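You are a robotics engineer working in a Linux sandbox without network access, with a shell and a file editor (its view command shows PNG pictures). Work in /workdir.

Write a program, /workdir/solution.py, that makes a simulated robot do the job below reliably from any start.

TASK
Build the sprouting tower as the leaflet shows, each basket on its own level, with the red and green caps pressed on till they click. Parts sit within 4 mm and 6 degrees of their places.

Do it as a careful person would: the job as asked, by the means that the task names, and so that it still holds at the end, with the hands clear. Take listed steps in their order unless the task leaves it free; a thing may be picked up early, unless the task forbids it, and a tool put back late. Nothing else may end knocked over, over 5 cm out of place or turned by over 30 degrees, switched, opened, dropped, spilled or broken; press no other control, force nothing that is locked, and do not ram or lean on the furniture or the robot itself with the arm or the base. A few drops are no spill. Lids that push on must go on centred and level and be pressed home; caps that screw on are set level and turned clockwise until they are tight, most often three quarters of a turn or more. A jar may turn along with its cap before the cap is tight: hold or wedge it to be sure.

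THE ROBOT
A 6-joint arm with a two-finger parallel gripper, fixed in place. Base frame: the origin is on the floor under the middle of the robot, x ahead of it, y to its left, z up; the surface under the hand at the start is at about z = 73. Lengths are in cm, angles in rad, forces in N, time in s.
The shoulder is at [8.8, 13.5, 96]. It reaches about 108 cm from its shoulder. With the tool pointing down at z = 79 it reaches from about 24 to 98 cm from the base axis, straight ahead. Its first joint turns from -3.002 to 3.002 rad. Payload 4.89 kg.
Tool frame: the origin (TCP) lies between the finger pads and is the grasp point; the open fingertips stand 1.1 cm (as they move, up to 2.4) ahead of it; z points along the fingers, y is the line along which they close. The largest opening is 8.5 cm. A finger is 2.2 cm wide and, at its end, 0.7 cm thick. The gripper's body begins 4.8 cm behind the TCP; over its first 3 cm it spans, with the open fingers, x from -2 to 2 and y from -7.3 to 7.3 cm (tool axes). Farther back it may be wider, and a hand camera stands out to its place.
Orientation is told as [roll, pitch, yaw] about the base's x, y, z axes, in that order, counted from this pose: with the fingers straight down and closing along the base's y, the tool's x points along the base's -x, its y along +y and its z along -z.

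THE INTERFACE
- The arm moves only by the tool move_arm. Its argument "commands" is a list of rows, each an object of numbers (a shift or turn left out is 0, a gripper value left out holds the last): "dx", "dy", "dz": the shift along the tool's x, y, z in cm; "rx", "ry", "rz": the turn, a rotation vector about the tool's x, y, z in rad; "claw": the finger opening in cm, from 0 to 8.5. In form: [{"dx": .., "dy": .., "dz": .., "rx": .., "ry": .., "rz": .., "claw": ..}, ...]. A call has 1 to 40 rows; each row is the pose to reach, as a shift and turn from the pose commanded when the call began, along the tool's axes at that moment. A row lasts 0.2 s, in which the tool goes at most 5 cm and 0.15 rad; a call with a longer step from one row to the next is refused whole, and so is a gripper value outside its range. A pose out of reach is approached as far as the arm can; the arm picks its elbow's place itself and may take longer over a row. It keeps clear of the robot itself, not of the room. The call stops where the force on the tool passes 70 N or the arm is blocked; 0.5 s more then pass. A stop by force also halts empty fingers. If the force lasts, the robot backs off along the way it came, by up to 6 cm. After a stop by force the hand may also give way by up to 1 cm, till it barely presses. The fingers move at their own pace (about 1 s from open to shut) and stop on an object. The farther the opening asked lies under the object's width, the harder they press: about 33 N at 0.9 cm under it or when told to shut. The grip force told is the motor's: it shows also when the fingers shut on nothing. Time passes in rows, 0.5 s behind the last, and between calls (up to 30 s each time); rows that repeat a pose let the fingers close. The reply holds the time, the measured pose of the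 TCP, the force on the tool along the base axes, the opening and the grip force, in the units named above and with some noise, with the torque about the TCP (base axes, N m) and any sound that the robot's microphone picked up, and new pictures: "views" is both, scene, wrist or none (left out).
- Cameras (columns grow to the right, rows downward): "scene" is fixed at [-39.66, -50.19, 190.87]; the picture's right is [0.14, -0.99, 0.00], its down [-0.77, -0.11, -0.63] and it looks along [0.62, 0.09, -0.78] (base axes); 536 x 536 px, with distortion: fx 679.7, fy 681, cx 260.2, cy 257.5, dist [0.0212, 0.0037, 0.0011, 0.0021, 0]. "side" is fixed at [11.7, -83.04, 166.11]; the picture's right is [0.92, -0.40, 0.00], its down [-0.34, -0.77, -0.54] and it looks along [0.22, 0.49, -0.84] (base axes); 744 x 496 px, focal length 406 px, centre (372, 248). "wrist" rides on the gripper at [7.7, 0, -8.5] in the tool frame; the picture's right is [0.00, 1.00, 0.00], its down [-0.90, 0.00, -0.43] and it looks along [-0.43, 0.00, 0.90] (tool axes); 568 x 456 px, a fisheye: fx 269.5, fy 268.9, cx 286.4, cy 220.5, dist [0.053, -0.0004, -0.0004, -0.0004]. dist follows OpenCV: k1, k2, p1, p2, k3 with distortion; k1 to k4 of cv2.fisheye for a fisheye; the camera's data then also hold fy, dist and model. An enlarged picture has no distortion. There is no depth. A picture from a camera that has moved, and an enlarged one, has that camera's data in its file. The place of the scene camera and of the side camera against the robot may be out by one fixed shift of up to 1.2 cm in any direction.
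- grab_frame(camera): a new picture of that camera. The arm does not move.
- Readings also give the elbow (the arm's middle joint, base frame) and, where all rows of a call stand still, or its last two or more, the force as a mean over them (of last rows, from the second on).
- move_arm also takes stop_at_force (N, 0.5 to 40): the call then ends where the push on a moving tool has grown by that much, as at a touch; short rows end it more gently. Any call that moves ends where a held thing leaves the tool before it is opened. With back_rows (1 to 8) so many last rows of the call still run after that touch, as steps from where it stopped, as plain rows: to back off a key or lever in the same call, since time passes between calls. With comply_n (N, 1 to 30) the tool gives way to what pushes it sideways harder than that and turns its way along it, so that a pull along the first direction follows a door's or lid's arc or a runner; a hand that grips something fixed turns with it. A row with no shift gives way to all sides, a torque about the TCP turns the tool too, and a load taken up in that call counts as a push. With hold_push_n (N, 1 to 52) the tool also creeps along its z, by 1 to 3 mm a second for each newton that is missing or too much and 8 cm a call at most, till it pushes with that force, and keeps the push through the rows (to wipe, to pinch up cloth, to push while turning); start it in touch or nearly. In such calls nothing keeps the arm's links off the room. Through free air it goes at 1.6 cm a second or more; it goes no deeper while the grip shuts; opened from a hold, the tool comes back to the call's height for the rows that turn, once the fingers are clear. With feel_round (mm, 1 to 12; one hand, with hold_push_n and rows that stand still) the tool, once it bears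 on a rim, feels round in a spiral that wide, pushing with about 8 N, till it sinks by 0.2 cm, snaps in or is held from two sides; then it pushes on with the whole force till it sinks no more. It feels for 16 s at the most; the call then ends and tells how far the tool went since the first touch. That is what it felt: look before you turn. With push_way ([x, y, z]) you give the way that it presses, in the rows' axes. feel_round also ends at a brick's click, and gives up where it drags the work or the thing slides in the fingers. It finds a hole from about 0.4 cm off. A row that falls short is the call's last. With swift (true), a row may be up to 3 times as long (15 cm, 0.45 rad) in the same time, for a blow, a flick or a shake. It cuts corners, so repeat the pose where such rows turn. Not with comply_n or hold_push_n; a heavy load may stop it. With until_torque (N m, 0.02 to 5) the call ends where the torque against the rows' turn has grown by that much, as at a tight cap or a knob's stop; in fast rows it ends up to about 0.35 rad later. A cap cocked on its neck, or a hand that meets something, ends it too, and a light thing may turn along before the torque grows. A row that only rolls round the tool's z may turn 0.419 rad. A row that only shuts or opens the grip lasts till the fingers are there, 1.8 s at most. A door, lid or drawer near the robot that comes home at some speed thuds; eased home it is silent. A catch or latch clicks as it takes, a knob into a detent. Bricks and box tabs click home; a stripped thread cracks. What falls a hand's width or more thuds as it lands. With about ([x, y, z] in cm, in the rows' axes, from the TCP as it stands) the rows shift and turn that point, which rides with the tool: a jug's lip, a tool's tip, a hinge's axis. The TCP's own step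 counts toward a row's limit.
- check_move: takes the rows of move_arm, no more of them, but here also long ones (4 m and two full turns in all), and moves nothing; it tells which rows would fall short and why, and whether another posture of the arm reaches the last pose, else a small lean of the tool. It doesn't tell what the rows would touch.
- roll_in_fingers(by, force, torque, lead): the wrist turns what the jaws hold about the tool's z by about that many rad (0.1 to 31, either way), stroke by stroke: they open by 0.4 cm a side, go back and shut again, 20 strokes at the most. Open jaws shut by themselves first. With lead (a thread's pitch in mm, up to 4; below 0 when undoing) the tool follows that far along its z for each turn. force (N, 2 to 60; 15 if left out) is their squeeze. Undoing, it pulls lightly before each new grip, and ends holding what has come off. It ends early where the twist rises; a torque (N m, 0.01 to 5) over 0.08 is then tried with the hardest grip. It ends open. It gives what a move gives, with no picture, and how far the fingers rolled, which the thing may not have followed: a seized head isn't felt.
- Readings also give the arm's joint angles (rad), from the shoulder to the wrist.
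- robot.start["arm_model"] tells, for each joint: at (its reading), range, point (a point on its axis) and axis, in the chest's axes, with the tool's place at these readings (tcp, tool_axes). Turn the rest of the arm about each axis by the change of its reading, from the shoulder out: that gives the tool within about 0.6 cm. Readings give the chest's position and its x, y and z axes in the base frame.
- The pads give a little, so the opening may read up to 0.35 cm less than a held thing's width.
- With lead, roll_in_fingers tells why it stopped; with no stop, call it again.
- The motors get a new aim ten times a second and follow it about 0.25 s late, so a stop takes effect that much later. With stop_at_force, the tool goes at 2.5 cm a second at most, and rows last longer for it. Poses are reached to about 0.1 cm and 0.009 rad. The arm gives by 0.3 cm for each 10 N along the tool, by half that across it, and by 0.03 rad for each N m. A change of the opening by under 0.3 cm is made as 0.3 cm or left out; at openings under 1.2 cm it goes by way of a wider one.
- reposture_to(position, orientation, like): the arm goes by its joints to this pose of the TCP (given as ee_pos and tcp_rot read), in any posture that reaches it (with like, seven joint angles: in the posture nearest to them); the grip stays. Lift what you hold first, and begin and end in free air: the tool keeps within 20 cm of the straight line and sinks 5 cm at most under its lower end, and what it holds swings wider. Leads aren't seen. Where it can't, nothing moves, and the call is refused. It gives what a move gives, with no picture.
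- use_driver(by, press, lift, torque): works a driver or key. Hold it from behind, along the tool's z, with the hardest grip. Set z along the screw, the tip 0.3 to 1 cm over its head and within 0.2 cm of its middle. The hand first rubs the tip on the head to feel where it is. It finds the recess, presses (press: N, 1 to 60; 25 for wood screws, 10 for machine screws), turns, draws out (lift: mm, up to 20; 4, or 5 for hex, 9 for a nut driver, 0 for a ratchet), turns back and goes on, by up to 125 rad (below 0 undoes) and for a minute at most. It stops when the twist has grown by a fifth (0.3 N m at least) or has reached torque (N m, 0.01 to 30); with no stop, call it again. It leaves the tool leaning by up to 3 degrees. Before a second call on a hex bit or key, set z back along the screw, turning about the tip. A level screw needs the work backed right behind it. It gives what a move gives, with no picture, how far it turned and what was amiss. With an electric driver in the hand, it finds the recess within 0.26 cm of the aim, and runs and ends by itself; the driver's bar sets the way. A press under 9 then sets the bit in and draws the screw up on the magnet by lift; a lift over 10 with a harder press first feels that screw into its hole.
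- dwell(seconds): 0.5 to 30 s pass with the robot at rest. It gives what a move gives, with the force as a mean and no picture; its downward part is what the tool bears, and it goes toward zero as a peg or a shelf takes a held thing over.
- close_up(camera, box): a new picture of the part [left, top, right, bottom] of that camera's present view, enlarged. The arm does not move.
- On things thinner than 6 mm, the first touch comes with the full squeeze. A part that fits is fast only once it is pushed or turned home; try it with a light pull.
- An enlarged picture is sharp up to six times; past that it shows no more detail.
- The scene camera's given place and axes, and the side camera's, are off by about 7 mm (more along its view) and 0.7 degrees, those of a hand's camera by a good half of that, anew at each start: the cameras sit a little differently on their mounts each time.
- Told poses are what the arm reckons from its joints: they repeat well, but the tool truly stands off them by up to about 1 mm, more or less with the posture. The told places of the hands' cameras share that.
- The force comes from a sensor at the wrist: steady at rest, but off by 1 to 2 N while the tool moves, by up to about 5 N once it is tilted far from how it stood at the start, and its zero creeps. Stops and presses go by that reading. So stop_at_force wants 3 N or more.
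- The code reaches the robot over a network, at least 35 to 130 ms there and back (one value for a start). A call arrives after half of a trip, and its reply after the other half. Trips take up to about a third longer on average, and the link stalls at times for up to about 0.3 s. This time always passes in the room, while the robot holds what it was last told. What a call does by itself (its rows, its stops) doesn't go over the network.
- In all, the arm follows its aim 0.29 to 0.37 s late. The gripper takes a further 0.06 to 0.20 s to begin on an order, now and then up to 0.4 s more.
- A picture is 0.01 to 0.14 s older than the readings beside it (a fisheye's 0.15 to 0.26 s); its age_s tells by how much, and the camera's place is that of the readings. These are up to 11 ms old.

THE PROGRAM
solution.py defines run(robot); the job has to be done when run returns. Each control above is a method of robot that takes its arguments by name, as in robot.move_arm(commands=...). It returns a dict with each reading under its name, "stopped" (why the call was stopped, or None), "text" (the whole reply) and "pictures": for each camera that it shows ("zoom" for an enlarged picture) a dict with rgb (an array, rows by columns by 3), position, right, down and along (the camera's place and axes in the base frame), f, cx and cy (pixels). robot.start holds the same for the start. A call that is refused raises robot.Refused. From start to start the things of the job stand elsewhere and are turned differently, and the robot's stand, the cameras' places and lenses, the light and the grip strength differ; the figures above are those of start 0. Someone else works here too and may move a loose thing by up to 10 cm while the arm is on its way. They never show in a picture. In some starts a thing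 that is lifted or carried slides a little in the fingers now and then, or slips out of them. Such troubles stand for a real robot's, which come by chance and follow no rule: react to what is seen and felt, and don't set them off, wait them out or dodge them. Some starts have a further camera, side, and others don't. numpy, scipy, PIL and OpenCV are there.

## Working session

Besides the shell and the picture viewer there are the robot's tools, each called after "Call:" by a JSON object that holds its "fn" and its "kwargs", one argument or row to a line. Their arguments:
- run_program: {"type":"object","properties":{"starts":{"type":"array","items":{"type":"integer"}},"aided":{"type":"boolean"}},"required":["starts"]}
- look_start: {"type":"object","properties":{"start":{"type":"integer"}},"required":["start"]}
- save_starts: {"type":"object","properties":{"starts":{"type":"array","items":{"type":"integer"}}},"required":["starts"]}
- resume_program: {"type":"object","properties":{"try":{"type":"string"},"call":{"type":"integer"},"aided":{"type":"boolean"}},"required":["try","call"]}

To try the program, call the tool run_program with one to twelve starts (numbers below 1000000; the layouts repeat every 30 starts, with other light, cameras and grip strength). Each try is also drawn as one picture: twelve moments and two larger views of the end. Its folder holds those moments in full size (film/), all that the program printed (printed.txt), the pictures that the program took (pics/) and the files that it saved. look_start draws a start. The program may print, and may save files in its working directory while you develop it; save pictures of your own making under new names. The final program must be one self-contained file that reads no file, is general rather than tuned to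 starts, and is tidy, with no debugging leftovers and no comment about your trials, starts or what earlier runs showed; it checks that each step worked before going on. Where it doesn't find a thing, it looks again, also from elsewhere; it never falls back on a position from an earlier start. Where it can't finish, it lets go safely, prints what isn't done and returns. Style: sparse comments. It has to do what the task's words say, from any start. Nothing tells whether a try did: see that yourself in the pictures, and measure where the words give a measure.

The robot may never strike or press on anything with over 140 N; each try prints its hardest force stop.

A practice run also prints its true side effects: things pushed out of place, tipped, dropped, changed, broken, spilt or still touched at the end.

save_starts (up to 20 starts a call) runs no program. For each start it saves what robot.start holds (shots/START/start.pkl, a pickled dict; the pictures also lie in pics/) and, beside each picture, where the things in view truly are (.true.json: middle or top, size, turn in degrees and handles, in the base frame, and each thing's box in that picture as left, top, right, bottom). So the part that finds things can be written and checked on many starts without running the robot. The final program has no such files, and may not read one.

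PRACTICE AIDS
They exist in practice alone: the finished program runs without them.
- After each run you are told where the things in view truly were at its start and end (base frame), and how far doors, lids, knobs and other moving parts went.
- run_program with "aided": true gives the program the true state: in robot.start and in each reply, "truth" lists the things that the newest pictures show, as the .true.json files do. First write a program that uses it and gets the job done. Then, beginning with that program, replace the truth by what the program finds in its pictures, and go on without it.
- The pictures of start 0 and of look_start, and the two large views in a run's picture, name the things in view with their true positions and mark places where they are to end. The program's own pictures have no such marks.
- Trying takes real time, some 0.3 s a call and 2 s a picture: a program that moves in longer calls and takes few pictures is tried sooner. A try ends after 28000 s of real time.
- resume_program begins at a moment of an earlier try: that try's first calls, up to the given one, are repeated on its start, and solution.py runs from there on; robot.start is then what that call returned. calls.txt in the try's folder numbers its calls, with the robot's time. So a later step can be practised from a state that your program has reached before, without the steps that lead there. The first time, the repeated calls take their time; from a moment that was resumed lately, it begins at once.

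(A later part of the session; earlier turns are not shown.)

```bash
cd /workdir && ls && cat build.py && wc -l src/* && cat src/a_geom.py src/b_parts.py
```

```text
build.py
c1.py
c2.py
c3.py
c4.py
col.py
ex1.py
ex2.py
ex3.py
hold.pkl
lib.py
m1.py
m2.py
m3.py
mont.py
pics
proto.py
runs
shots
solution.py
src
start0
t1.py
t2.py
t3.py
t3b.py
t4.py
t5.py
t6.py
tmp
tr.py
tr2.py
xlib.py
import sys,glob,re
# build.py [final] | build.py resume <state file> [last step]
fs=sorted(glob.glob('/workdir/src/[a-z]_*.py'))
if sys.argv[1:2]==['final']: fs=fs[:-1]
s=''.join(open(f).read() for f in fs)
if sys.argv[1:2]==['resume']:
    s=s.replace('RESUME = None',f"RESUME = ({open(sys.argv[2],'rb').read()!r}, {int(re.findall('state([0-9]+)',sys.argv[2])[0])}, {sys.argv[3] if len(sys.argv)>3 else None})")
open('/workdir/solution.py','w').write(s); compile(s,'s','exec')
  107 src/a_geom.py
  141 src/b_parts.py
  377 src/c_vision.py
  141 src/d_arm.py
  101 src/e_ground.py
  172 src/f_bench.py
  239 src/g_hands.py
  130 src/h_task.py
  105 src/z_dev.py
 1513 total
"""Builds the sprouting tower. Lengths are in cm, angles in rad, forces in N."""
import copy
import functools
import itertools
import re

import cv2
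import numpy as np
from scipy.optimize import least_squares
from scipy.spatial.transform import Rotation

UP = np.array([0.0, 0.0, 1.0])
DOWN = np.diag([-1.0, 1.0, -1.0])


# ---------------------------------------------------------------- poses

def turn(vector):
    return Rotation.from_rotvec(vector).as_matrix()


def turn_of(matrix):
    return Rotation.from_matrix(matrix).as_rotvec()


def unit(v):
    v = np.asarray(v, float)
    return v / np.maximum(np.linalg.norm(v, axis=-1, keepdims=True), 1e-9)


def wrap(angle, period=2 * np.pi):
    return (angle + period / 2) % period - period / 2


def heading(angle):
    return np.array([np.cos(angle), np.sin(angle), 0.0])


def bearing(v):
    return float(np.arctan2(v[1], v[0]))


def apart(a, b):
    return float(np.hypot(a[0] - b[0], a[1] - b[1]))


def swing(a, b):
    """The shortest turn that takes direction a to direction b."""
    axis = np.cross(a, b)
    return turn(unit(axis) * np.arctan2(np.linalg.norm(axis), np.dot(a, b)))


def hand_axes(yaw, tilt=0.0):
    """Tool axes; a tilt above 0 points the fingers along the yaw and lowers the camera."""
    return turn(UP * yaw) @ turn([0, -tilt, 0]) @ DOWN


class Pose:
    def __init__(self, p=(0, 0, 0), R=None):
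        self.p = np.array(p, float)
        self.R = np.eye(3) if R is None else R

    def __matmul__(self, other):
        return Pose(self.p + self.R @ other.p, self.R @ other.R)

    def __call__(self, points):
        return np.asarray(points, float) @ self.R.T + self.p

    def local(self, points):
        return (np.asarray(points, float) - self.p) @ self.R

    def inverse(self):
        return Pose(-self.R.T @ self.p, self.R.T)

    def shifted(self, by):
        return Pose(self.p + by, self.R)

    def raised(self, by):
        return Pose(self.p + UP * by, self.R)

    def nudge(self, twist):
        """Shifts and turns this pose along its own axes."""
        self.p, self.R = self(twist[:3]), self.R @ turn(twist[3:])

    def angle_to(self, other):
        return float(np.linalg.norm(turn_of(self.R.T @ other.R)))

    def near(self, other, distance, angle):
        return np.linalg.norm(self.p - other.p) < distance and self.angle_to(other) < angle

    @property
    def axis(self):
        return self.R[:, 2]

    @property
    def lean(self):
        return float(np.arccos(np.clip(self.R[2, 2], -1, 1)))

    @property
    def yaw(self):
        return bearing(self.R[:, 0])


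def upright(x, y, z, yaw=0.0):
    return Pose((x, y, z), turn(UP * yaw))


# ---------------------------------------------------------------- the kit

TABLE = 73.0
TRAY_FLOOR = TABLE + 0.5
TRAY_RIM = TABLE + 0.9
TRAY_SIZE = np.array([35.2, 32.4])
LEAFLET_TOP = TABLE + 26
POST_CIRCLE = 7.1
CORNERS = [POST_CIRCLE * heading(k * 2 * np.pi / 3) for k in range(3)]
BASE_TOP, BASE_WELL = 3.2, 1.4
DISH_FLOOR, DISH_WALL, EAR_TOP, SIPHON_TOP = 0.4, 5.42, 1.0, 1.85
PEG = 2.4


class Kind:
    """A part as turned profiles (x, y, [(radius, height), ...]) over its foot.

    width is what the fingers close on, nip the height of their tips, folds its symmetry
    (0 if round), and veils are profiles that hide edges but have none themselves.
    """

    def __init__(self, name, colour, lathes, width=0.0, nip=0.0, folds=0, veils=()):
        self.name, self.colour, self.width, self.nip, self.folds = name, colour, width, nip, folds
        self.lathes = [(x, y, np.array(profile, float)) for x, y, profile in lathes]
        self.faces = np.array([(x, y, *a, *b) for x, y, profile in [*lathes, *veils]
                               for a, b in zip(profile, profile[1:])], float)
        self.height = self.faces[:, 5].max()
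        self.radius = self.lathes[0][2][:, 0].max()
        self.slender = self.radius < 1.5
        rings = [(x, y, z0 + (z1 - z0) * s, r0 + (r1 - r0) * s) for x, y, r0, z0, r1, z1 in self.faces
                 for s in np.linspace(0, 1, int(abs(z1 - z0)) + 2) if z1 > z0]
        self.rings = np.unique(np.round(rings, 3), axis=0)
        self.skin = np.array([(x, y, z) + r * heading(a) for x, y, z, r in self.rings
                              for a in np.linspace(0, 2 * np.pi, int(6 + 3 * r), endpoint=False)])
        self.extent = np.linalg.norm(self.skin - UP * self.height / 2, axis=1).max()


def post_kind(name, colour, length):
    top = length + PEG
    profile = [(0, 0), (0.9, 0), (0.9, length), (0.4, length), (0.4, top - 0.13), (0.28, top), (0, top)]
    return Kind(name, colour, [(0, 0, profile)], width=1.8, nip=length - 3.2)


def cap_kind(colour, r):
    profile = [(0, 0), (r, 0), (r, 2.1), (r - 0.31, 2.4), (0, 2.4)]
    return Kind(colour + " cap", colour, [(0, 0, profile)], width=2 * r, nip=0.9)


def basket_kind(colour, growth):
    bowl = [(1.16, 0), (4.15, 0), (4.41, 0.2), (4.41, 1.78), (4.14, 1.78), (4.14, 0.5), (1.5, 0.5),
            (1.5, 5.6), (1.16, 5.6), (1.16, 0)]
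    sprouts = [(4.1, 0.5), (4.1, growth), (1.5, growth)]
    return Kind(colour + " basket", colour, [(0, 0, bowl)], width=3.0, nip=4.0, veils=[(0, 0, sprouts)])


BASE = Kind("base", "clay", [
    (0, 0, [(0, 0), (8.4, 0), (8.8, 0.55), (8.79, BASE_TOP), (5.43, BASE_TOP), (5.25, 2.98),
            (5.25, BASE_WELL), (0.88, BASE_WELL), (0.88, 3.23), (0.65, 3.5), (0, 3.5)])])
PIN = Kind("pin", "white", [(0, 0, [(0, 0), (0.4, 0), (0.4, 1.38), (0.29, 1.5), (0, 1.5)])])
DISH = Kind("dish", "white", [
    (0, 0, [(0, 0), (5.55, 0), (5.61, 0.05), (5.61, 2.2), (5.38, 2.2), (5.24, 2.06), (5.24, DISH_FLOOR),
            (0.49, DISH_FLOOR), (0.49, 1.71), (0.36, SIPHON_TOP), (0, SIPHON_TOP)]),
    *[(x, y, [(0.47, 0.02), (1.2, 0.02), (1.2, EAR_TOP), (0.47, EAR_TOP), (0.47, 0.02)])
      for x, y, _ in CORNERS]], width=0.38, nip=0.75, folds=3,
    veils=[(0.82 * x, 0.82 * y, [(0, -0.01), (0.75, -0.01), (0.75, 1.01), (0, 1.01)]) for x, y, _ in CORNERS])
DOME = Kind("dome", "clear", [
    (0, 0, [(0, 0), (5.11, 0), (5.11, 4.9), (4.83, 5.265), (4.545, 5.63), (3.98, 6.36), (0.93, 6.45), (1.2, 7.96), (0.86, 8.4), (0, 8.4)])],
    width=2.4, nip=6.85)
LONG_POST = post_kind("long post", "white", 8.8)
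SHORT_POST = post_kind("short post", "grey", 6.6)
RED_CAP = cap_kind("red", 0.9)
GREEN_CAP = cap_kind("green", 1.0)
GREEN_BASKET = basket_kind("green", 3.7)
PURPLE_BASKET = basket_kind("purple", 2.7)
YELLOW_BASKET = basket_kind("yellow", 1.1)
KIT = {GREEN_BASKET: 1, PURPLE_BASKET: 1, YELLOW_BASKET: 1, DISH: 2, DOME: 1,
       RED_CAP: 2, GREEN_CAP: 3, LONG_POST: 3, SHORT_POST: 3}
CAPS, POSTS = (RED_CAP, GREEN_CAP), (LONG_POST, SHORT_POST)


class Part:
    def __init__(self, kind, pose):
        self.kind, self.pose = kind, pose

    @property
    def middle(self):
        return self.pose(UP * self.kind.height / 2)

    @property
    def skin(self):
        return self.pose(self.kind.skin)

    def copy(self):
        return Part(self.kind, self.pose)

    def columns(self):
        """Upright tubes (x, y, top, outer radius, inner radius) that cover the part."""
        if self.pose.lean < 0.1:
            x, y, r0, z0, r1, z1 = self.kind.faces.T
            return np.column_stack([self.pose(np.column_stack([x, y, np.maximum(z0, z1)])),
                                    np.maximum(r0, r1), np.minimum(r0, r1)])
        radii = self.kind.rings[:, 3]
        tops = self.pose(self.kind.rings[:, :3]) + np.outer(radii * np.sin(self.pose.lean), UP)
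        return np.column_stack([tops, radii, 0 * radii])


# ---------------------------------------------------------------- the hand

def fingertip(opening):
    """How far the fingertips stand ahead of the TCP."""
    return float(np.sqrt(5.75 ** 2 - (opening / 2 - 0.57) ** 2) - 3.3)


def finger_boxes(opening):
    """Boxes (low corner, high corner) round the fingers and their links, in the tool frame."""
    tip, y = fingertip(opening), opening / 2
    side = [(1.1, y, y + 0.75, tip - 3.75, tip), (0.8, y + 0.75, y + 1.4, tip - 3.75, tip - 0.9)]
    knuckle, elbow = (y + 0.75, tip - 4.45), (y + 2.55, tip - 5.1)
    for half, a, b in ((1.35, knuckle, elbow), (1.95, knuckle, (1.3, -7.7)), (1.35, elbow, (5.5 + 0.16 * y, -6.4 - 0.55 * y))):
        side += [(half, u - 0.62, u + 0.62, v - 0.62, v + 0.62) for u, v in np.linspace(a, b, 4)]
    boxes = [((-x, low, back), (x, high, front)) for x, y0, y1, back, front in side
             for low, high in ((y0, y1), (-y1, -y0))]
    return np.array(boxes + [((-3.3, -3.9, -14.0), (3.3, 3.9, -6.2))])


@functools.lru_cache(None)
def hand_balls(opening):
    """Balls (x, y, z, radius) that outline the hand with its camera, in the tool frame."""
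    balls = []
    for low, high in finger_boxes(opening)[:-1]:
        if high[2] > 0:
            depths = np.linspace(low[2], high[2], 5)
            balls += [(x, y, z, 0) for x in np.linspace(low[0], high[0], 4) for y in (low[1], high[1]) for z in depths]
        else:
            balls += [(x, *(low + high)[1:] / 2, 0.8) for x in np.linspace(low[0] + 0.5, high[0] - 0.5, 3)]
    balls += [(x, y, -7.8, 1.8) for x in (-2, 2) for y in (-2.5, 0, 2.5)]
    balls += [(0, 0, z, 4.5) for z in (-11, -14, -17, -20)]
    balls += [(8.3, 0, -9.6, 2.5), (6.3, 0, -11.2, 1.8), (4.5, 0, -12.3, 1.8)]
    return np.array(balls)
```

```bash
cd /workdir && cat src/c_vision.py src/d_arm.py
```

```text
# ---------------------------------------------------------------- vision

# Hue (degrees), its tolerance and the limits of saturation in the plane of log(red / green)
# and log(blue / green), then the least brightness.
COLOURS = {
    "white": (0, 999, -1, 0.18, 80),
    "grey": (0, 999, -1, 0.18, 30),
    "clear": (0, 999, -1, 0.33, 45),
    "clay": (-26, 17, 0.26, 0.95, 40),
    "red": (0, 16, 0.55, 9, 40),
    "green": (-126, 24, 0.38, 9, 20),
    "purple": (58, 26, 0.32, 9, 20),
    "yellow": (-81, 16, 0.52, 9, 40),
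    "blue": (135, 32, 0.12, 0.8, 15),
    "wood": (-52, 17, 0.24, 0.8, 30),
}
BINS = 8
STRIDE = 4


class View:
    """A picture of the hand camera, with the hand's pose and opening at that time."""

    def __init__(self, picture, mount, hand, opening):
        u, _, vt = np.linalg.svd(np.column_stack([picture[k] for k in ("right", "down", "along")]))
        self.told = Pose(picture["position"], u @ vt)
        self.mount, self.hand, self.opening = mount, hand, opening
        self.focal = np.array([picture["f"], picture.get("fy", picture["f"])])
        self.centre = np.array([picture["cx"], picture["cy"]]) - 0.5
        self.fisheye = np.asarray(picture["dist"]) if picture.get("model") == "fisheye" else None
        self.image = cv2.GaussianBlur(picture["rgb"].astype(np.float32), (0, 0), 0.7)
        self.size = np.array(self.image.shape[1::-1])
        self.maps = {}

    @property
    def pose(self):
        return self.told @ self.mount

    def bend(self, angle):
        return 1 + sum(k * angle ** (2 * i + 2) for i, k in enumerate(self.fisheye))

    def pixels(self, points):
        q = self.pose.local(points)
        if self.fisheye is None:
            flat = q[..., :2] / np.maximum(q[..., 2:], 0.01)
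        else:
            r = np.hypot(q[..., :1], q[..., 1:2]) + 1e-9
            angle = np.minimum(np.arctan2(r, q[..., 2:]), 1.5)
            flat = q[..., :2] * (angle * self.bend(angle) / r)
        return flat * self.focal + self.centre

    def rays(self, pixels):
        flat = (pixels - self.centre) / self.focal
        if self.fisheye is None:
            return unit(np.concatenate([flat, np.ones_like(flat[..., :1])], -1)) @ self.pose.R.T
        angle = bent = np.linalg.norm(flat, axis=-1, keepdims=True)
        for _ in range(6):
            angle = bent / self.bend(angle)
        return np.concatenate([unit(flat) * np.sin(angle), np.cos(angle)], -1) @ self.pose.R.T

    def scale(self, point):
        """Pixels for each cm at that point."""
        return self.focal[0] / np.linalg.norm(point - self.pose.p)

    def read(self, layer, pixels, *front):
        u, v = np.moveaxis(np.clip(np.rint(pixels), 0, self.size - 1).astype(int), -1, 0)
        return layer[(*front, v, u)]

    def sees(self, points, pixels):
        """Which points lie in the picture and not behind the hand."""
        if "free" not in self.maps:
            grid = np.stack(np.meshgrid(*[np.arange(0, n, STRIDE) + STRIDE / 2 - 0.5 for n in self.size]), -1)
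            rays = self.rays(grid)
            free = hand_depth(self.hand.local(self.pose.p), rays @ self.hand.R, self.opening)
            free[rays @ self.pose.axis < np.cos(1.02)] = 0
            free = cv2.erode(free.astype(np.float32), np.ones((3, 3)))
            free = np.kron(free, np.ones((STRIDE, STRIDE)))[:self.size[1], :self.size[0]]
            free[:4] = free[-4:] = free[:, :4] = free[:, -4:] = 0
            self.maps["free"] = free
        return np.linalg.norm(points - self.pose.p, axis=-1) < self.read(self.maps["free"], pixels)

    def colour(self, name):
        """How well each pixel has that colour, from 0 to 1."""
        if name not in self.maps:
            r, g, b = np.moveaxis(np.log(self.image + 6), -1, 0)
            hue, tolerance, palest, deepest, darkest = COLOURS[name]
            depth = np.hypot(r - g, b - g)
            sideways = np.radians(tolerance) - np.abs(wrap(np.arctan2(b - g, r - g) - np.radians(hue)))
            inside = np.minimum.reduce([sideways * (depth + 0.1), depth - palest, deepest - depth])
            self.maps[name] = np.clip(0.5 + inside / 0.08, 0, 1) * (self.image.max(-1) > darkest)
        return self.maps[name]

    def edges(self, slack):
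        """For each direction, how clear an edge across it lies within so many pixels."""
        if 0 not in self.maps:
            gx, gy = (cv2.Sobel(self.image, -1, *d, scale=1 / 8) for d in ((1, 0), (0, 1)))
            xx, xy, yy = (cv2.GaussianBlur((a * b).sum(-1), (0, 0), 0.8) for a, b in ((gx, gx), (gx, gy), (gy, gy)))
            angles = np.arange(BINS, dtype=np.float32) * np.float32(np.pi / BINS)
            power = [np.sqrt(np.abs(c * c * xx + 2 * c * s * xy + s * s * yy))
                     for c, s in zip(np.cos(angles), np.sin(angles))]
            soft = [cv2.GaussianBlur(layer, (0, 0), 4) for layer in power]
            self.maps[0] = np.array([np.clip((power[k] - np.maximum(1.4 * power[k - BINS // 2], soft[k]) - 0.7) / 4, 0, 1)
                                     for k in range(BINS)])
        if slack not in self.maps:
            disc = cv2.getStructuringElement(cv2.MORPH_ELLIPSE, (2 * slack + 1,) * 2)
            self.maps[slack] = np.array([cv2.blur(cv2.dilate(m, disc), (slack | 1,) * 2) for m in self.maps[0]])
        return self.maps[slack]

    def nearest_edge(self, pixels, normals, span):
        """The offset along each normal to the likeliest edge, and that edge's contrast."""
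        steps = np.arange(-span - 1, span + 1.01, 0.5)
        line = pixels[:, None] + steps[:, None] * normals[:, None]
        side = normals[:, None, ::-1] * (1.2, -1.2)
        profile = sum(cv2.remap(self.image, (line + k * side).astype(np.float32), None, cv2.INTER_LINEAR,
                                borderMode=cv2.BORDER_REPLICATE) for k in (-1, 0, 1)) / 3
        slope = np.linalg.norm(profile[:, 2:] - profile[:, :-2], axis=-1)
        before, here, after, steps = slope[:, :-2], slope[:, 1:-1], slope[:, 2:], steps[2:-2]
        merit = (here > before) * (here >= after) * np.sqrt(here) * np.exp(-(steps / span) ** 2)
        best = np.arange(len(merit)), merit.argmax(1)
        curve = np.minimum(before[best] - 2 * here[best] + after[best], -1e-6)
        offset = steps[best[1]] + np.clip(0.25 * (before[best] - after[best]) / curve, -0.5, 0.5)
        return offset, here[best] * (merit[best] > 0)


def hand_depth(eye, rays, opening):
    """How far rays from the eye run before they meet the hand, all in the tool frame."""
    depth = np.full(rays.shape[:-1], 1e3)
    for low, high in finger_boxes(opening):
        a, b = (low - eye) / (rays + 1e-9), (high - eye) / (rays + 1e-9)
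        enter, leave = np.minimum(a, b).max(-1), np.maximum(a, b).min(-1)
        depth = np.where((enter < leave) & (enter > 0), np.minimum(depth, enter), depth)
    return depth


def hides(part, points, eye):
    """Which points the part hides from the eye."""
    x, y, r0, z0, r1, z1 = part.kind.faces.T
    start = part.pose.local(points)
    dx, dy, dz = (part.pose.local(eye) - start).T[..., None]
    ox, oy, oz = start[:, :1] - x, start[:, 1:2] - y, start[:, 2:] - z0
    rise = z1 - z0
    flat = np.abs(rise) < 1e-6
    slope = (r1 - r0) / np.where(flat, 1, rise)
    with np.errstate(all="ignore"):
        t = -oz / dz
        r = np.hypot(ox + t * dx, oy + t * dy)
        hit = flat & (t > 0) & (t < 1) & ((r - r0) * (r - r1) < 0)
        r = r0 + slope * oz
        a, b = dx * dx + dy * dy - (slope * dz) ** 2, ox * dx + oy * dy - r * slope * dz
        root = np.sqrt(b * b - a * (ox * ox + oy * oy - r * r))
        for t in ((-b - root) / a, (-b + root) / a):
            z = oz + t * dz
            hit |= ~flat & (t > 0) & (t < 1) & (z * (z - rise) < 0)
    return hit.any(1)


def in_line(part, other, eye):
    """Whether the two parts may overlap as seen from the eye."""
    rays = np.array([part.middle, other.middle]) - eye
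    spans = np.arcsin(np.minimum(np.array([part.kind.extent, other.kind.extent]) / np.linalg.norm(rays, axis=1), 1))
    return np.prod(unit(rays), axis=0).sum() > np.cos(spans.sum())


def lathe_edges(profile, eye, step):
    """Rows (point, tangent, outward, is outline) on the edges of a turned profile seen from the eye."""
    run = np.diff(profile, axis=0)
    normal = unit(run[:, ::-1] * (1, -1))
    far, towards = max(np.hypot(*eye[:2]), 1e-6), bearing(eye)
    rows = []

    def add(r, z, angle, out, along, outline):
        c, s, one = np.cos(angle), np.sin(angle), np.ones_like(angle)
        tangent = (-s, c, 0 * c) if along is None else (along[0] * c, along[0] * s, along[1] * one)
        rows.append(np.column_stack([r * c, r * s, z * one, *tangent, out[0] * c, out[0] * s, out[1] * one,
                                     outline * one]))

    for j, (r, z) in enumerate(profile[:-1]):
        if j and run[j - 1] @ normal[j] > 0.01:
            angle = np.linspace(0, 2 * np.pi, int(np.clip(2 * np.pi * r / step, 20, 90)), endpoint=False)
            a, b = ((far * np.cos(angle - towards) - r) * n[0] + (eye[2] - z) * n[1] > 0 for n in normal[j - 1:j + 1])
            keep = (a != b) | (a & b & (normal[j - 1] @ normal[j] < 0.2))
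            add(r, z, angle[keep], unit(normal[j - 1] + normal[j]), None, (a != b)[keep])
        count = min(int(np.hypot(*run[j]) / step), 30)
        if normal[j, 0] > 0.3 and count:
            cosine = (r + run[j, 0] / run[j, 1] * (eye[2] - z)) / far
            s = (np.arange(count) + 0.5) / count
            for sign in (-1, 1) if abs(cosine) < 1 else ():
                add(r + s * run[j, 0], z + s * run[j, 1], np.full(count, towards + sign * np.arccos(cosine)),
                    normal[j], unit(run[j]), 1)
    return np.vstack(rows)


def visible_edges(part, view, others=(), spacing=4.0):
    """Points on the part's unhidden edges, their outward normals in the picture, and which are outline."""
    eye, step = part.pose.local(view.pose.p), spacing / view.scale(part.middle)
    rows = np.vstack([lathe_edges(profile, eye - (x, y, 0), step) + np.r_[x, y, np.zeros(8)]
                      for x, y, profile in part.kind.lathes])
    points, tangent, outward = part.pose(rows[:, :3]), rows[:, 3:6] @ part.pose.R.T, rows[:, 6:9] @ part.pose.R.T
    keep = ~hides(part, points + 0.02 * outward, view.pose.p)
    for other in others:
        if other is not part and keep.any() and in_line(part, other, view.pose.p):
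            keep[keep] = ~hides(other, (points + 0.02 * outward + 0.06 * unit(view.pose.p - points))[keep], view.pose.p)
    pixels = view.pixels(points)
    normals = unit(view.pixels(points + 0.01 * tangent) - pixels)[:, ::-1] * (1, -1)
    normals *= np.sign(((view.pixels(points + 0.01 * outward) - pixels) * normals).sum(1, keepdims=True) + 1e-12)
    return points[keep], normals[keep], rows[keep, 9] > 0


def agreement(kind, view, points, normals, slack):
    """Sums of edge and colour agreement over the last axis of points, and how many of them are seen."""
    pixels = view.pixels(points)
    seen = view.sees(points, pixels)
    bins = np.rint(np.arctan2(normals[..., 1], normals[..., 0]) * BINS / np.pi).astype(int) % BINS
    depths = (1.8 + 0.6 * slack, 0.2 * view.scale(points.reshape(-1, 3)[:1].sum(0)))
    colour = np.max([view.read(view.colour(kind.colour), pixels - depth * normals) for depth in depths], axis=0)
    edge = view.read(view.edges(slack), pixels, bins)
    return (edge * (0.35 + 0.65 * colour) * seen).sum(-1), seen.sum(-1)


def support(group, views, others=()):
    """The share of the parts' outlines that the views bear out, from 0 to 1."""
    good, count = 0.0, 6.0
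    for part, view in itertools.product(group, views):
        points, normals, outline = visible_edges(part, view, [*group, *others])
        keep = outline | part.kind.slender
        a, b = agreement(part.kind, view, points[keep], normals[keep], 1 + int(view.scale(part.middle) / 50))
        good, count = good + a, count + b
    return good / count


def displace(group, twist, axes):
    """Shifts the parts, and turns them about the first one's middle, along the given axes."""
    R, middle = turn(axes @ twist[3:6]), group[0].middle
    for part in group:
        part.pose = Pose(middle + axes @ twist[:3] - R @ middle, R) @ part.pose


def rummage(group, views, spread, axes, others, rng):
    """Moves the parts as one to the best of many poses within the spread (three shifts, three turns)."""
    spread = np.array(spread, float)
    lever = np.r_[1, 1, 1, np.full(3, max(np.linalg.norm(part.skin - group[0].middle, axis=1).max() for part in group))]
    while (spread * lever).max() * max(view.scale(group[0].middle) for view in views) > 2.5:
        twists = rng.uniform(-1, 1, (min(100 * 2 ** np.count_nonzero(spread), 2000), 6)) * spread
        twists[0] = 0
        turns, middle = Rotation.from_rotvec(twists[:, 3:] @ axes.T).as_matrix(), group[0].middle
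        good, count = 0.0, 10.0
        for part, view in itertools.product(group, views):
            slack = int(np.clip(0.12 * (spread * lever).max() * view.scale(middle), 1, 9))
            points, normals, outline = visible_edges(part, view, [*group, *others], spacing=6.0 + slack)
            trial = (points[outline] - middle) @ turns.transpose(0, 2, 1) + (middle + twists[:, :3] @ axes.T)[:, None]
            a, b = agreement(part.kind, view, trial, normals[outline], slack)
            good, count = good + a, count + b
        displace(group, twists[np.argmax(good / (count + 0.5 * count.max()))], axes)
        spread *= 0.42


def fit(group, views, give, axes=np.eye(3), others=(), mount=None):
    """Draws the parts as one onto the edges in the views; give is how freely they may shift and turn.

    With a mount, that is fitted as well.
    """
    free_mount = np.repeat([0.5, 0.01], 3) if mount else np.full(6, 1e-6)
    stiffness = 1 / np.r_[np.maximum(give, 1e-6), free_mount, 0.3] ** 2
    total = np.zeros(13)
    for span in (6, 4, 3, 2, 2):
        rows, misses, weights = [], [], []
        for part, view in itertools.product(group, views):
            points, normals, outline = visible_edges(part, view, [*group, *others])
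            pixels = view.pixels(points)
            seen = view.sees(points, pixels)
            if not seen.any():
                continue
            points, normals, outline, pixels = points[seen], normals[seen], outline[seen], pixels[seen]
            offset, contrast = view.nearest_edge(pixels, normals, span)
            pull = np.column_stack([((view.pixels(points + d) - pixels) * normals).sum(1) * 100 for d in np.eye(3) / 100])
            rows.append(np.column_stack([pull @ axes, np.cross(points - group[0].middle, pull) @ axes, -pull @ view.pose.R,
                                         -np.cross(points - view.pose.p, pull) @ view.pose.R, outline]))
            misses.append(offset - total[12] * outline)
            weights.append(np.clip((contrast - 2.5) / 12, 0, 1) * np.where(outline, 1, 0.4))
        if not rows:
            return
        rows, misses, weights = np.vstack(rows), np.concatenate(misses), np.concatenate(weights)
        step = np.zeros(13)
        for _ in range(4):
            weighted = rows.T * (weights / (1 + ((misses - rows @ step) * 3 / span) ** 2))
            step = np.linalg.solve(weighted @ rows + np.diag(stiffness), weighted @ misses - stiffness * total)
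        total += step
        displace(group, step, axes)
        if mount:
            mount.nudge(step[6:12])


def locate(group, views, spread, axes=np.eye(3), others=(), tries=2):
    """Fits the parts within the spread of where they are thought to be; returns their support."""
    rng, results = np.random.default_rng(0), []
    for k in range(tries):
        trial = [part.copy() for part in group]
        if k:
            rummage(trial, views, spread, axes, others, rng)
        fit(trial, views, np.array(spread) / 2, axes, others)
        twist = np.r_[(trial[0].middle - group[0].middle) @ axes, turn_of(trial[0].pose.R @ group[0].pose.R.T) @ axes]
        score = support(trial, views, others)
        results.append((score - 0.03 * np.sum((twist / np.maximum(spread, 0.01)) ** 2), score, trial))
    _, score, trial = max(results, key=lambda result: result[0])
    for part, found in zip(group, trial):
        part.pose = found.pose
    return score


def rests(kind, lying):
    """Poses in which a part can rest on the ground, its middle over the origin."""
    if not lying:
        return [upright(0, 0, 0, yaw) for yaw in np.arange(9) * 2 * np.pi / 9 / kind.folds] if kind.folds else [Pose()]
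    yaws = np.arange(6) * np.pi / 6 if kind in CAPS else np.arange(48) * np.pi / 24
    turns = [turn(UP * yaw) @ turn([0, np.pi / 2, 0]) for yaw in yaws]
    return [Pose(UP * 0.96 * kind.radius - R[:, 2] * kind.height / 2, R) for R in turns]


def fits(part, others):
    """Whether there is room for the part among the others."""
    if not others:
        return True
    centres = np.vstack([other.pose(other.kind.rings[:, :3]) for other in others])
    radii = np.concatenate([other.kind.rings[:, 3] for other in others])
    offset = part.pose(part.kind.rings[:, :3])[:, None] - centres
    near = np.hypot(offset[..., 0], offset[..., 1]) < 0.7 * (part.kind.rings[:, 3:] + radii)
    return not (near & (np.abs(offset[..., 2]) < 0.8)).any()


def hunt(kind, lying, views, spots, others, count=1):
    """Likely parts of the kind that rest on one of the spots, each with its support, the best first."""
    poses = rests(kind, lying)
    middles, tinted, looks = spots + Part(kind, poses[0]).middle, 0.0, 0.01
    for view in views:
        pixels = view.pixels(middles)
        seen = view.sees(middles, pixels)
        blurred = cv2.blur(view.colour(kind.colour), (1 + int(kind.radius * view.scale(middles.mean(0))),) * 2)
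        tinted, looks = tinted + view.read(blurred, pixels) * seen, looks + seen
    spots = spots[tinted / looks > 0.3]
    scores = np.zeros((len(spots), len(poses)))
    tiles = np.unique(np.floor(spots[:, :2] / 8), axis=0, return_inverse=True)[1].ravel()
    for tile, (k, pose) in itertools.product(np.unique(tiles), enumerate(poses)):
        here = spots[tiles == tile]
        part, good, seen = Part(kind, pose.shifted(here.mean(0))), 0.0, 25.0
        for view in views:
            points, normals, outline = visible_edges(part, view, spacing=7.0)
            slack = int(np.clip(0.3 * view.scale(part.middle), 2, 9))
            a, b = agreement(kind, view, points[outline] + (here - here.mean(0))[:, None], normals[outline], slack)
            good, seen = good + a, seen + b
        scores[tiles == tile, k] = good / seen
    found, tried = [], []
    for index in np.argsort(-scores.max(1))[:600]:
        part = Part(kind, poses[scores[index].argmax()].shifted(spots[index]))
        if any(apart(part.middle, middle) < max(1.2, kind.radius / 2) for middle in tried) or not fits(part, others):
            continue
        tried.append(part.middle)
        spin = 0.4 if lying and kind in CAPS else 0.15 if lying or kind.folds else 0
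        found.append((locate([part], views, [0.6, 0.6, 0.2, 0, 0, spin], others=others), part))
        if len(tried) > count + 3:
            break
    return sorted(found, key=lambda hit: -hit[0])


def take_stock(wanted, views, spots, others, fallen=False):
    """The wanted kinds of part that the views show on the spots; the clearest are believed first."""
    wanted, found = list(wanted), []
    for least in (0.75, 0.55):
        hits = [hit for kind in dict.fromkeys(wanted)
                for lying in ((True, False) if fallen and kind.slender else (kind in CAPS,))
                for hit in hunt(kind, lying, views, spots, [*others, *found], wanted.count(kind))]
        for score, part in sorted(hits, key=lambda hit: -hit[0] - 0.01 * hit[1].kind.extent):
            if score > least and part.kind in wanted and fits(part, [*others, *found]):
                wanted.remove(part.kind)
                found.append(part)
    return found


# ---------------------------------------------------------------- the arm

SHOULDER = np.array([6.0, 0.0, 96.0])
FULL_STRETCH, WRIST_SIDE, WRIST_LINK, TOOL_LENGTH = 81.7, 13.4, 10.0, 24.2
ROW_KEYS = ("dx", "dy", "dz", "rx", "ry", "rz")


class Trouble(Exception):
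    """A step went wrong."""


def posture(hand):
    """First joint, reach of the wrist, height of the TCP, and the wrist's pitch, roll and spin."""
    wrist = hand.p - TOOL_LENGTH * hand.axis - SHOULDER
    reach = np.sqrt(max(wrist[0] ** 2 + wrist[1] ** 2 - WRIST_SIDE ** 2, 1))
    first = bearing(wrist) - np.arctan2(WRIST_SIDE, reach)
    angles = Rotation.from_matrix(turn(-UP * first) @ hand.R @ DOWN).as_euler("YXZ")
    return np.array([first, reach, hand.p[2], *angles])


def hand_at(joints):
    plane = turn(UP * joints[0])
    R = plane @ Rotation.from_euler("YXZ", joints[3:]).as_matrix() @ DOWN
    x, y, _ = SHOULDER + plane @ (joints[1], WRIST_SIDE, 0) + TOOL_LENGTH * R[:, 2]
    return Pose((x, y, joints[2]), R)


def wrist_points(hand):
    """The middles of the three wrist joints, from the hand inwards."""
    first, _, _, pitch, _, _ = posture(hand)
    third = hand.p - TOOL_LENGTH * hand.axis
    second = third - WRIST_LINK * (np.cos(pitch) * heading(first) - np.sin(pitch) * UP)
    return np.array([third, second, second - WRIST_SIDE * heading(first + np.pi / 2)])


def stretch(hand):
    return float(np.linalg.norm(wrist_points(hand)[2] - SHOULDER))


def body_balls(hand, opening):
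    """Balls round the hand, the wrist and the end of the forearm, in the base frame."""
    balls = hand_balls(round(opening, 1))
    third, second, first = wrist_points(hand)
    forearm = unit(SHOULDER + UP * np.sqrt(max(FULL_STRETCH ** 2 - stretch(hand) ** 2, 0)) - first)
    links = [third - 2 * hand.axis, second, (second + third) / 2, (first + second) / 2, first,
             *[first + forearm * d for d in (7, 14, 21)]]
    return np.vstack([np.column_stack([hand(balls[:, :3]), balls[:, 3]]), np.column_stack([links, np.full(8, 6.2)])])


def between(a, b, share):
    return Pose(a.p + (b.p - a.p) * share, a.R @ turn(turn_of(a.R.T @ b.R) * share))


def spaced(path, step, ease=True):
    """Poses along the path, one for each row and at most a step apart."""
    legs = [max(np.linalg.norm(b.p - a.p) / step, a.angle_to(b) / 0.11, 1e-6)
            for a, b in zip(path, path[1:])]
    ends = np.r_[0, np.cumsum(legs)]
    speeds = np.ones(int(np.ceil(ends[-1])))
    if ease and ends[-1] > 1:
        speeds = np.r_[0.35, 0.7, speeds[1:], 0.6, 0.25]
    marks = np.interp(np.cumsum(speeds) / speeds.sum() * ends[-1], ends, np.arange(len(path)))
    return [between(path[k], path[k + 1], mark - k) for mark in marks for k in [min(int(mark), len(path) - 2)]]


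class Arm:
    """Keeps track of the commanded pose, which rows are counted from."""

    def __init__(self, robot):
        self.robot, self.mount, self.clicks = robot, Pose(), 0
        self.note(robot.start)
        self.hand, self.adrift = self.measured, False
        self.first_view = self.view(robot.start["pictures"]["wrist"])
        self.eye = self.measured.inverse() @ self.first_view.told

    def note(self, reply):
        self.reply, self.width = reply, reply["width"]
        self.clicks += bool(re.search(r"heard:.*(snap|click)", reply["text"]))
        self.measured = Pose(reply["ee_pos"], Rotation.from_euler("xyz", reply["tcp_rot"]).as_matrix() @ DOWN)

    def rows(self, poses):
        steps = [self.hand.inverse() @ pose for pose in poses]
        return [dict(zip(ROW_KEYS, map(float, [*step.p, *turn_of(step.R)]))) for step in steps]

    def reaches(self, goal):
        a, b = posture(self.hand), posture(goal.raised(12))
        path = [hand_at(a + (b - a) * share).raised(4) for share in (0.25, 0.5, 0.75)] + [goal.raised(12), goal]
        text = self.robot.check_move(commands=self.rows(path))["text"]
        return "row 4" not in text and "row 5" not in text

    def follow(self, poses, **options):
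        """Runs through the poses; returns why it stopped early, or None."""
        while poses:
            swung = [self.hand.angle_to(pose) > 2.2 for pose in poses[:40]]
            count = swung.index(True) if any(swung) else 40
            self.note(self.robot.move_arm(commands=self.rows(poses[:count]), views="none", **options))
            self.hand, poses = poses[:count][-1], poses[count:]
            if self.reply["stopped"] or np.linalg.norm(self.measured.p - self.hand.p) > 2:
                self.hand, self.adrift = self.measured, True
                return self.reply["stopped"] or "it fell short"
        return None

    def glide(self, *path, step=4.0):
        """Moves through free air and lets the hand settle."""
        reason = self.follow(spaced([self.hand, *path], step) + [path[-1]] * 2)
        if reason:
            raise Trouble(f"the arm stopped on its way: {reason}")
        astray = self.adrift or np.linalg.norm(self.measured.p - self.hand.p) > 0.15
        self.hand, self.adrift = between(self.hand, self.measured, 1.0 if astray else 0.4), False

    def feel(self, goal, force, slow):
        """Goes down to the goal, its last stretch slowly; tells whether a touch ended the move."""
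        brake = goal.raised(min(slow, self.hand.p[2] - goal.p[2]))
        poses = spaced([self.hand, brake], 0.5, ease=False) + spaced([brake, goal], 0.15, ease=False)
        return bool(self.follow(poses, stop_at_force=force))

    def push(self, force, **options):
        """Pushes down from where the hand is with that force."""
        self.follow([self.hand] * 8, hold_push_n=force, push_way=(-UP @ self.hand.R).tolist(), **options)
        self.hand, self.adrift = self.measured, True

    def grip(self, opening):
        self.note(self.robot.move_arm(commands=[{"claw": float(np.clip(opening, 0, 8.5))}] * 2, views="none"))

    def view(self, picture):
        return View(picture, self.mount, self.measured, self.width)

    def look(self):
        return self.view(self.robot.grab_frame(camera="wrist")["pictures"]["wrist"])

    def zoom(self, points):
        """An enlarged picture that takes in the points."""
        lens = copy.copy(self.first_view)
        lens.told = self.measured @ self.eye
        pixels = np.clip(lens.pixels(points), 20, lens.size - 20)
        side = int(np.clip(np.ptp(pixels, axis=0).max() * 1.05 + 30, 9 * lens.scale(points.mean(0)), 380))
        left, top = np.clip((pixels.min(0) + pixels.max(0) - side) // 2, 0, lens.size - side)
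        box = [int(left), int(top), int(left + side), int(top + side)]
        return self.view(self.robot.close_up(camera="wrist", box=box)["pictures"]["zoom"])
```

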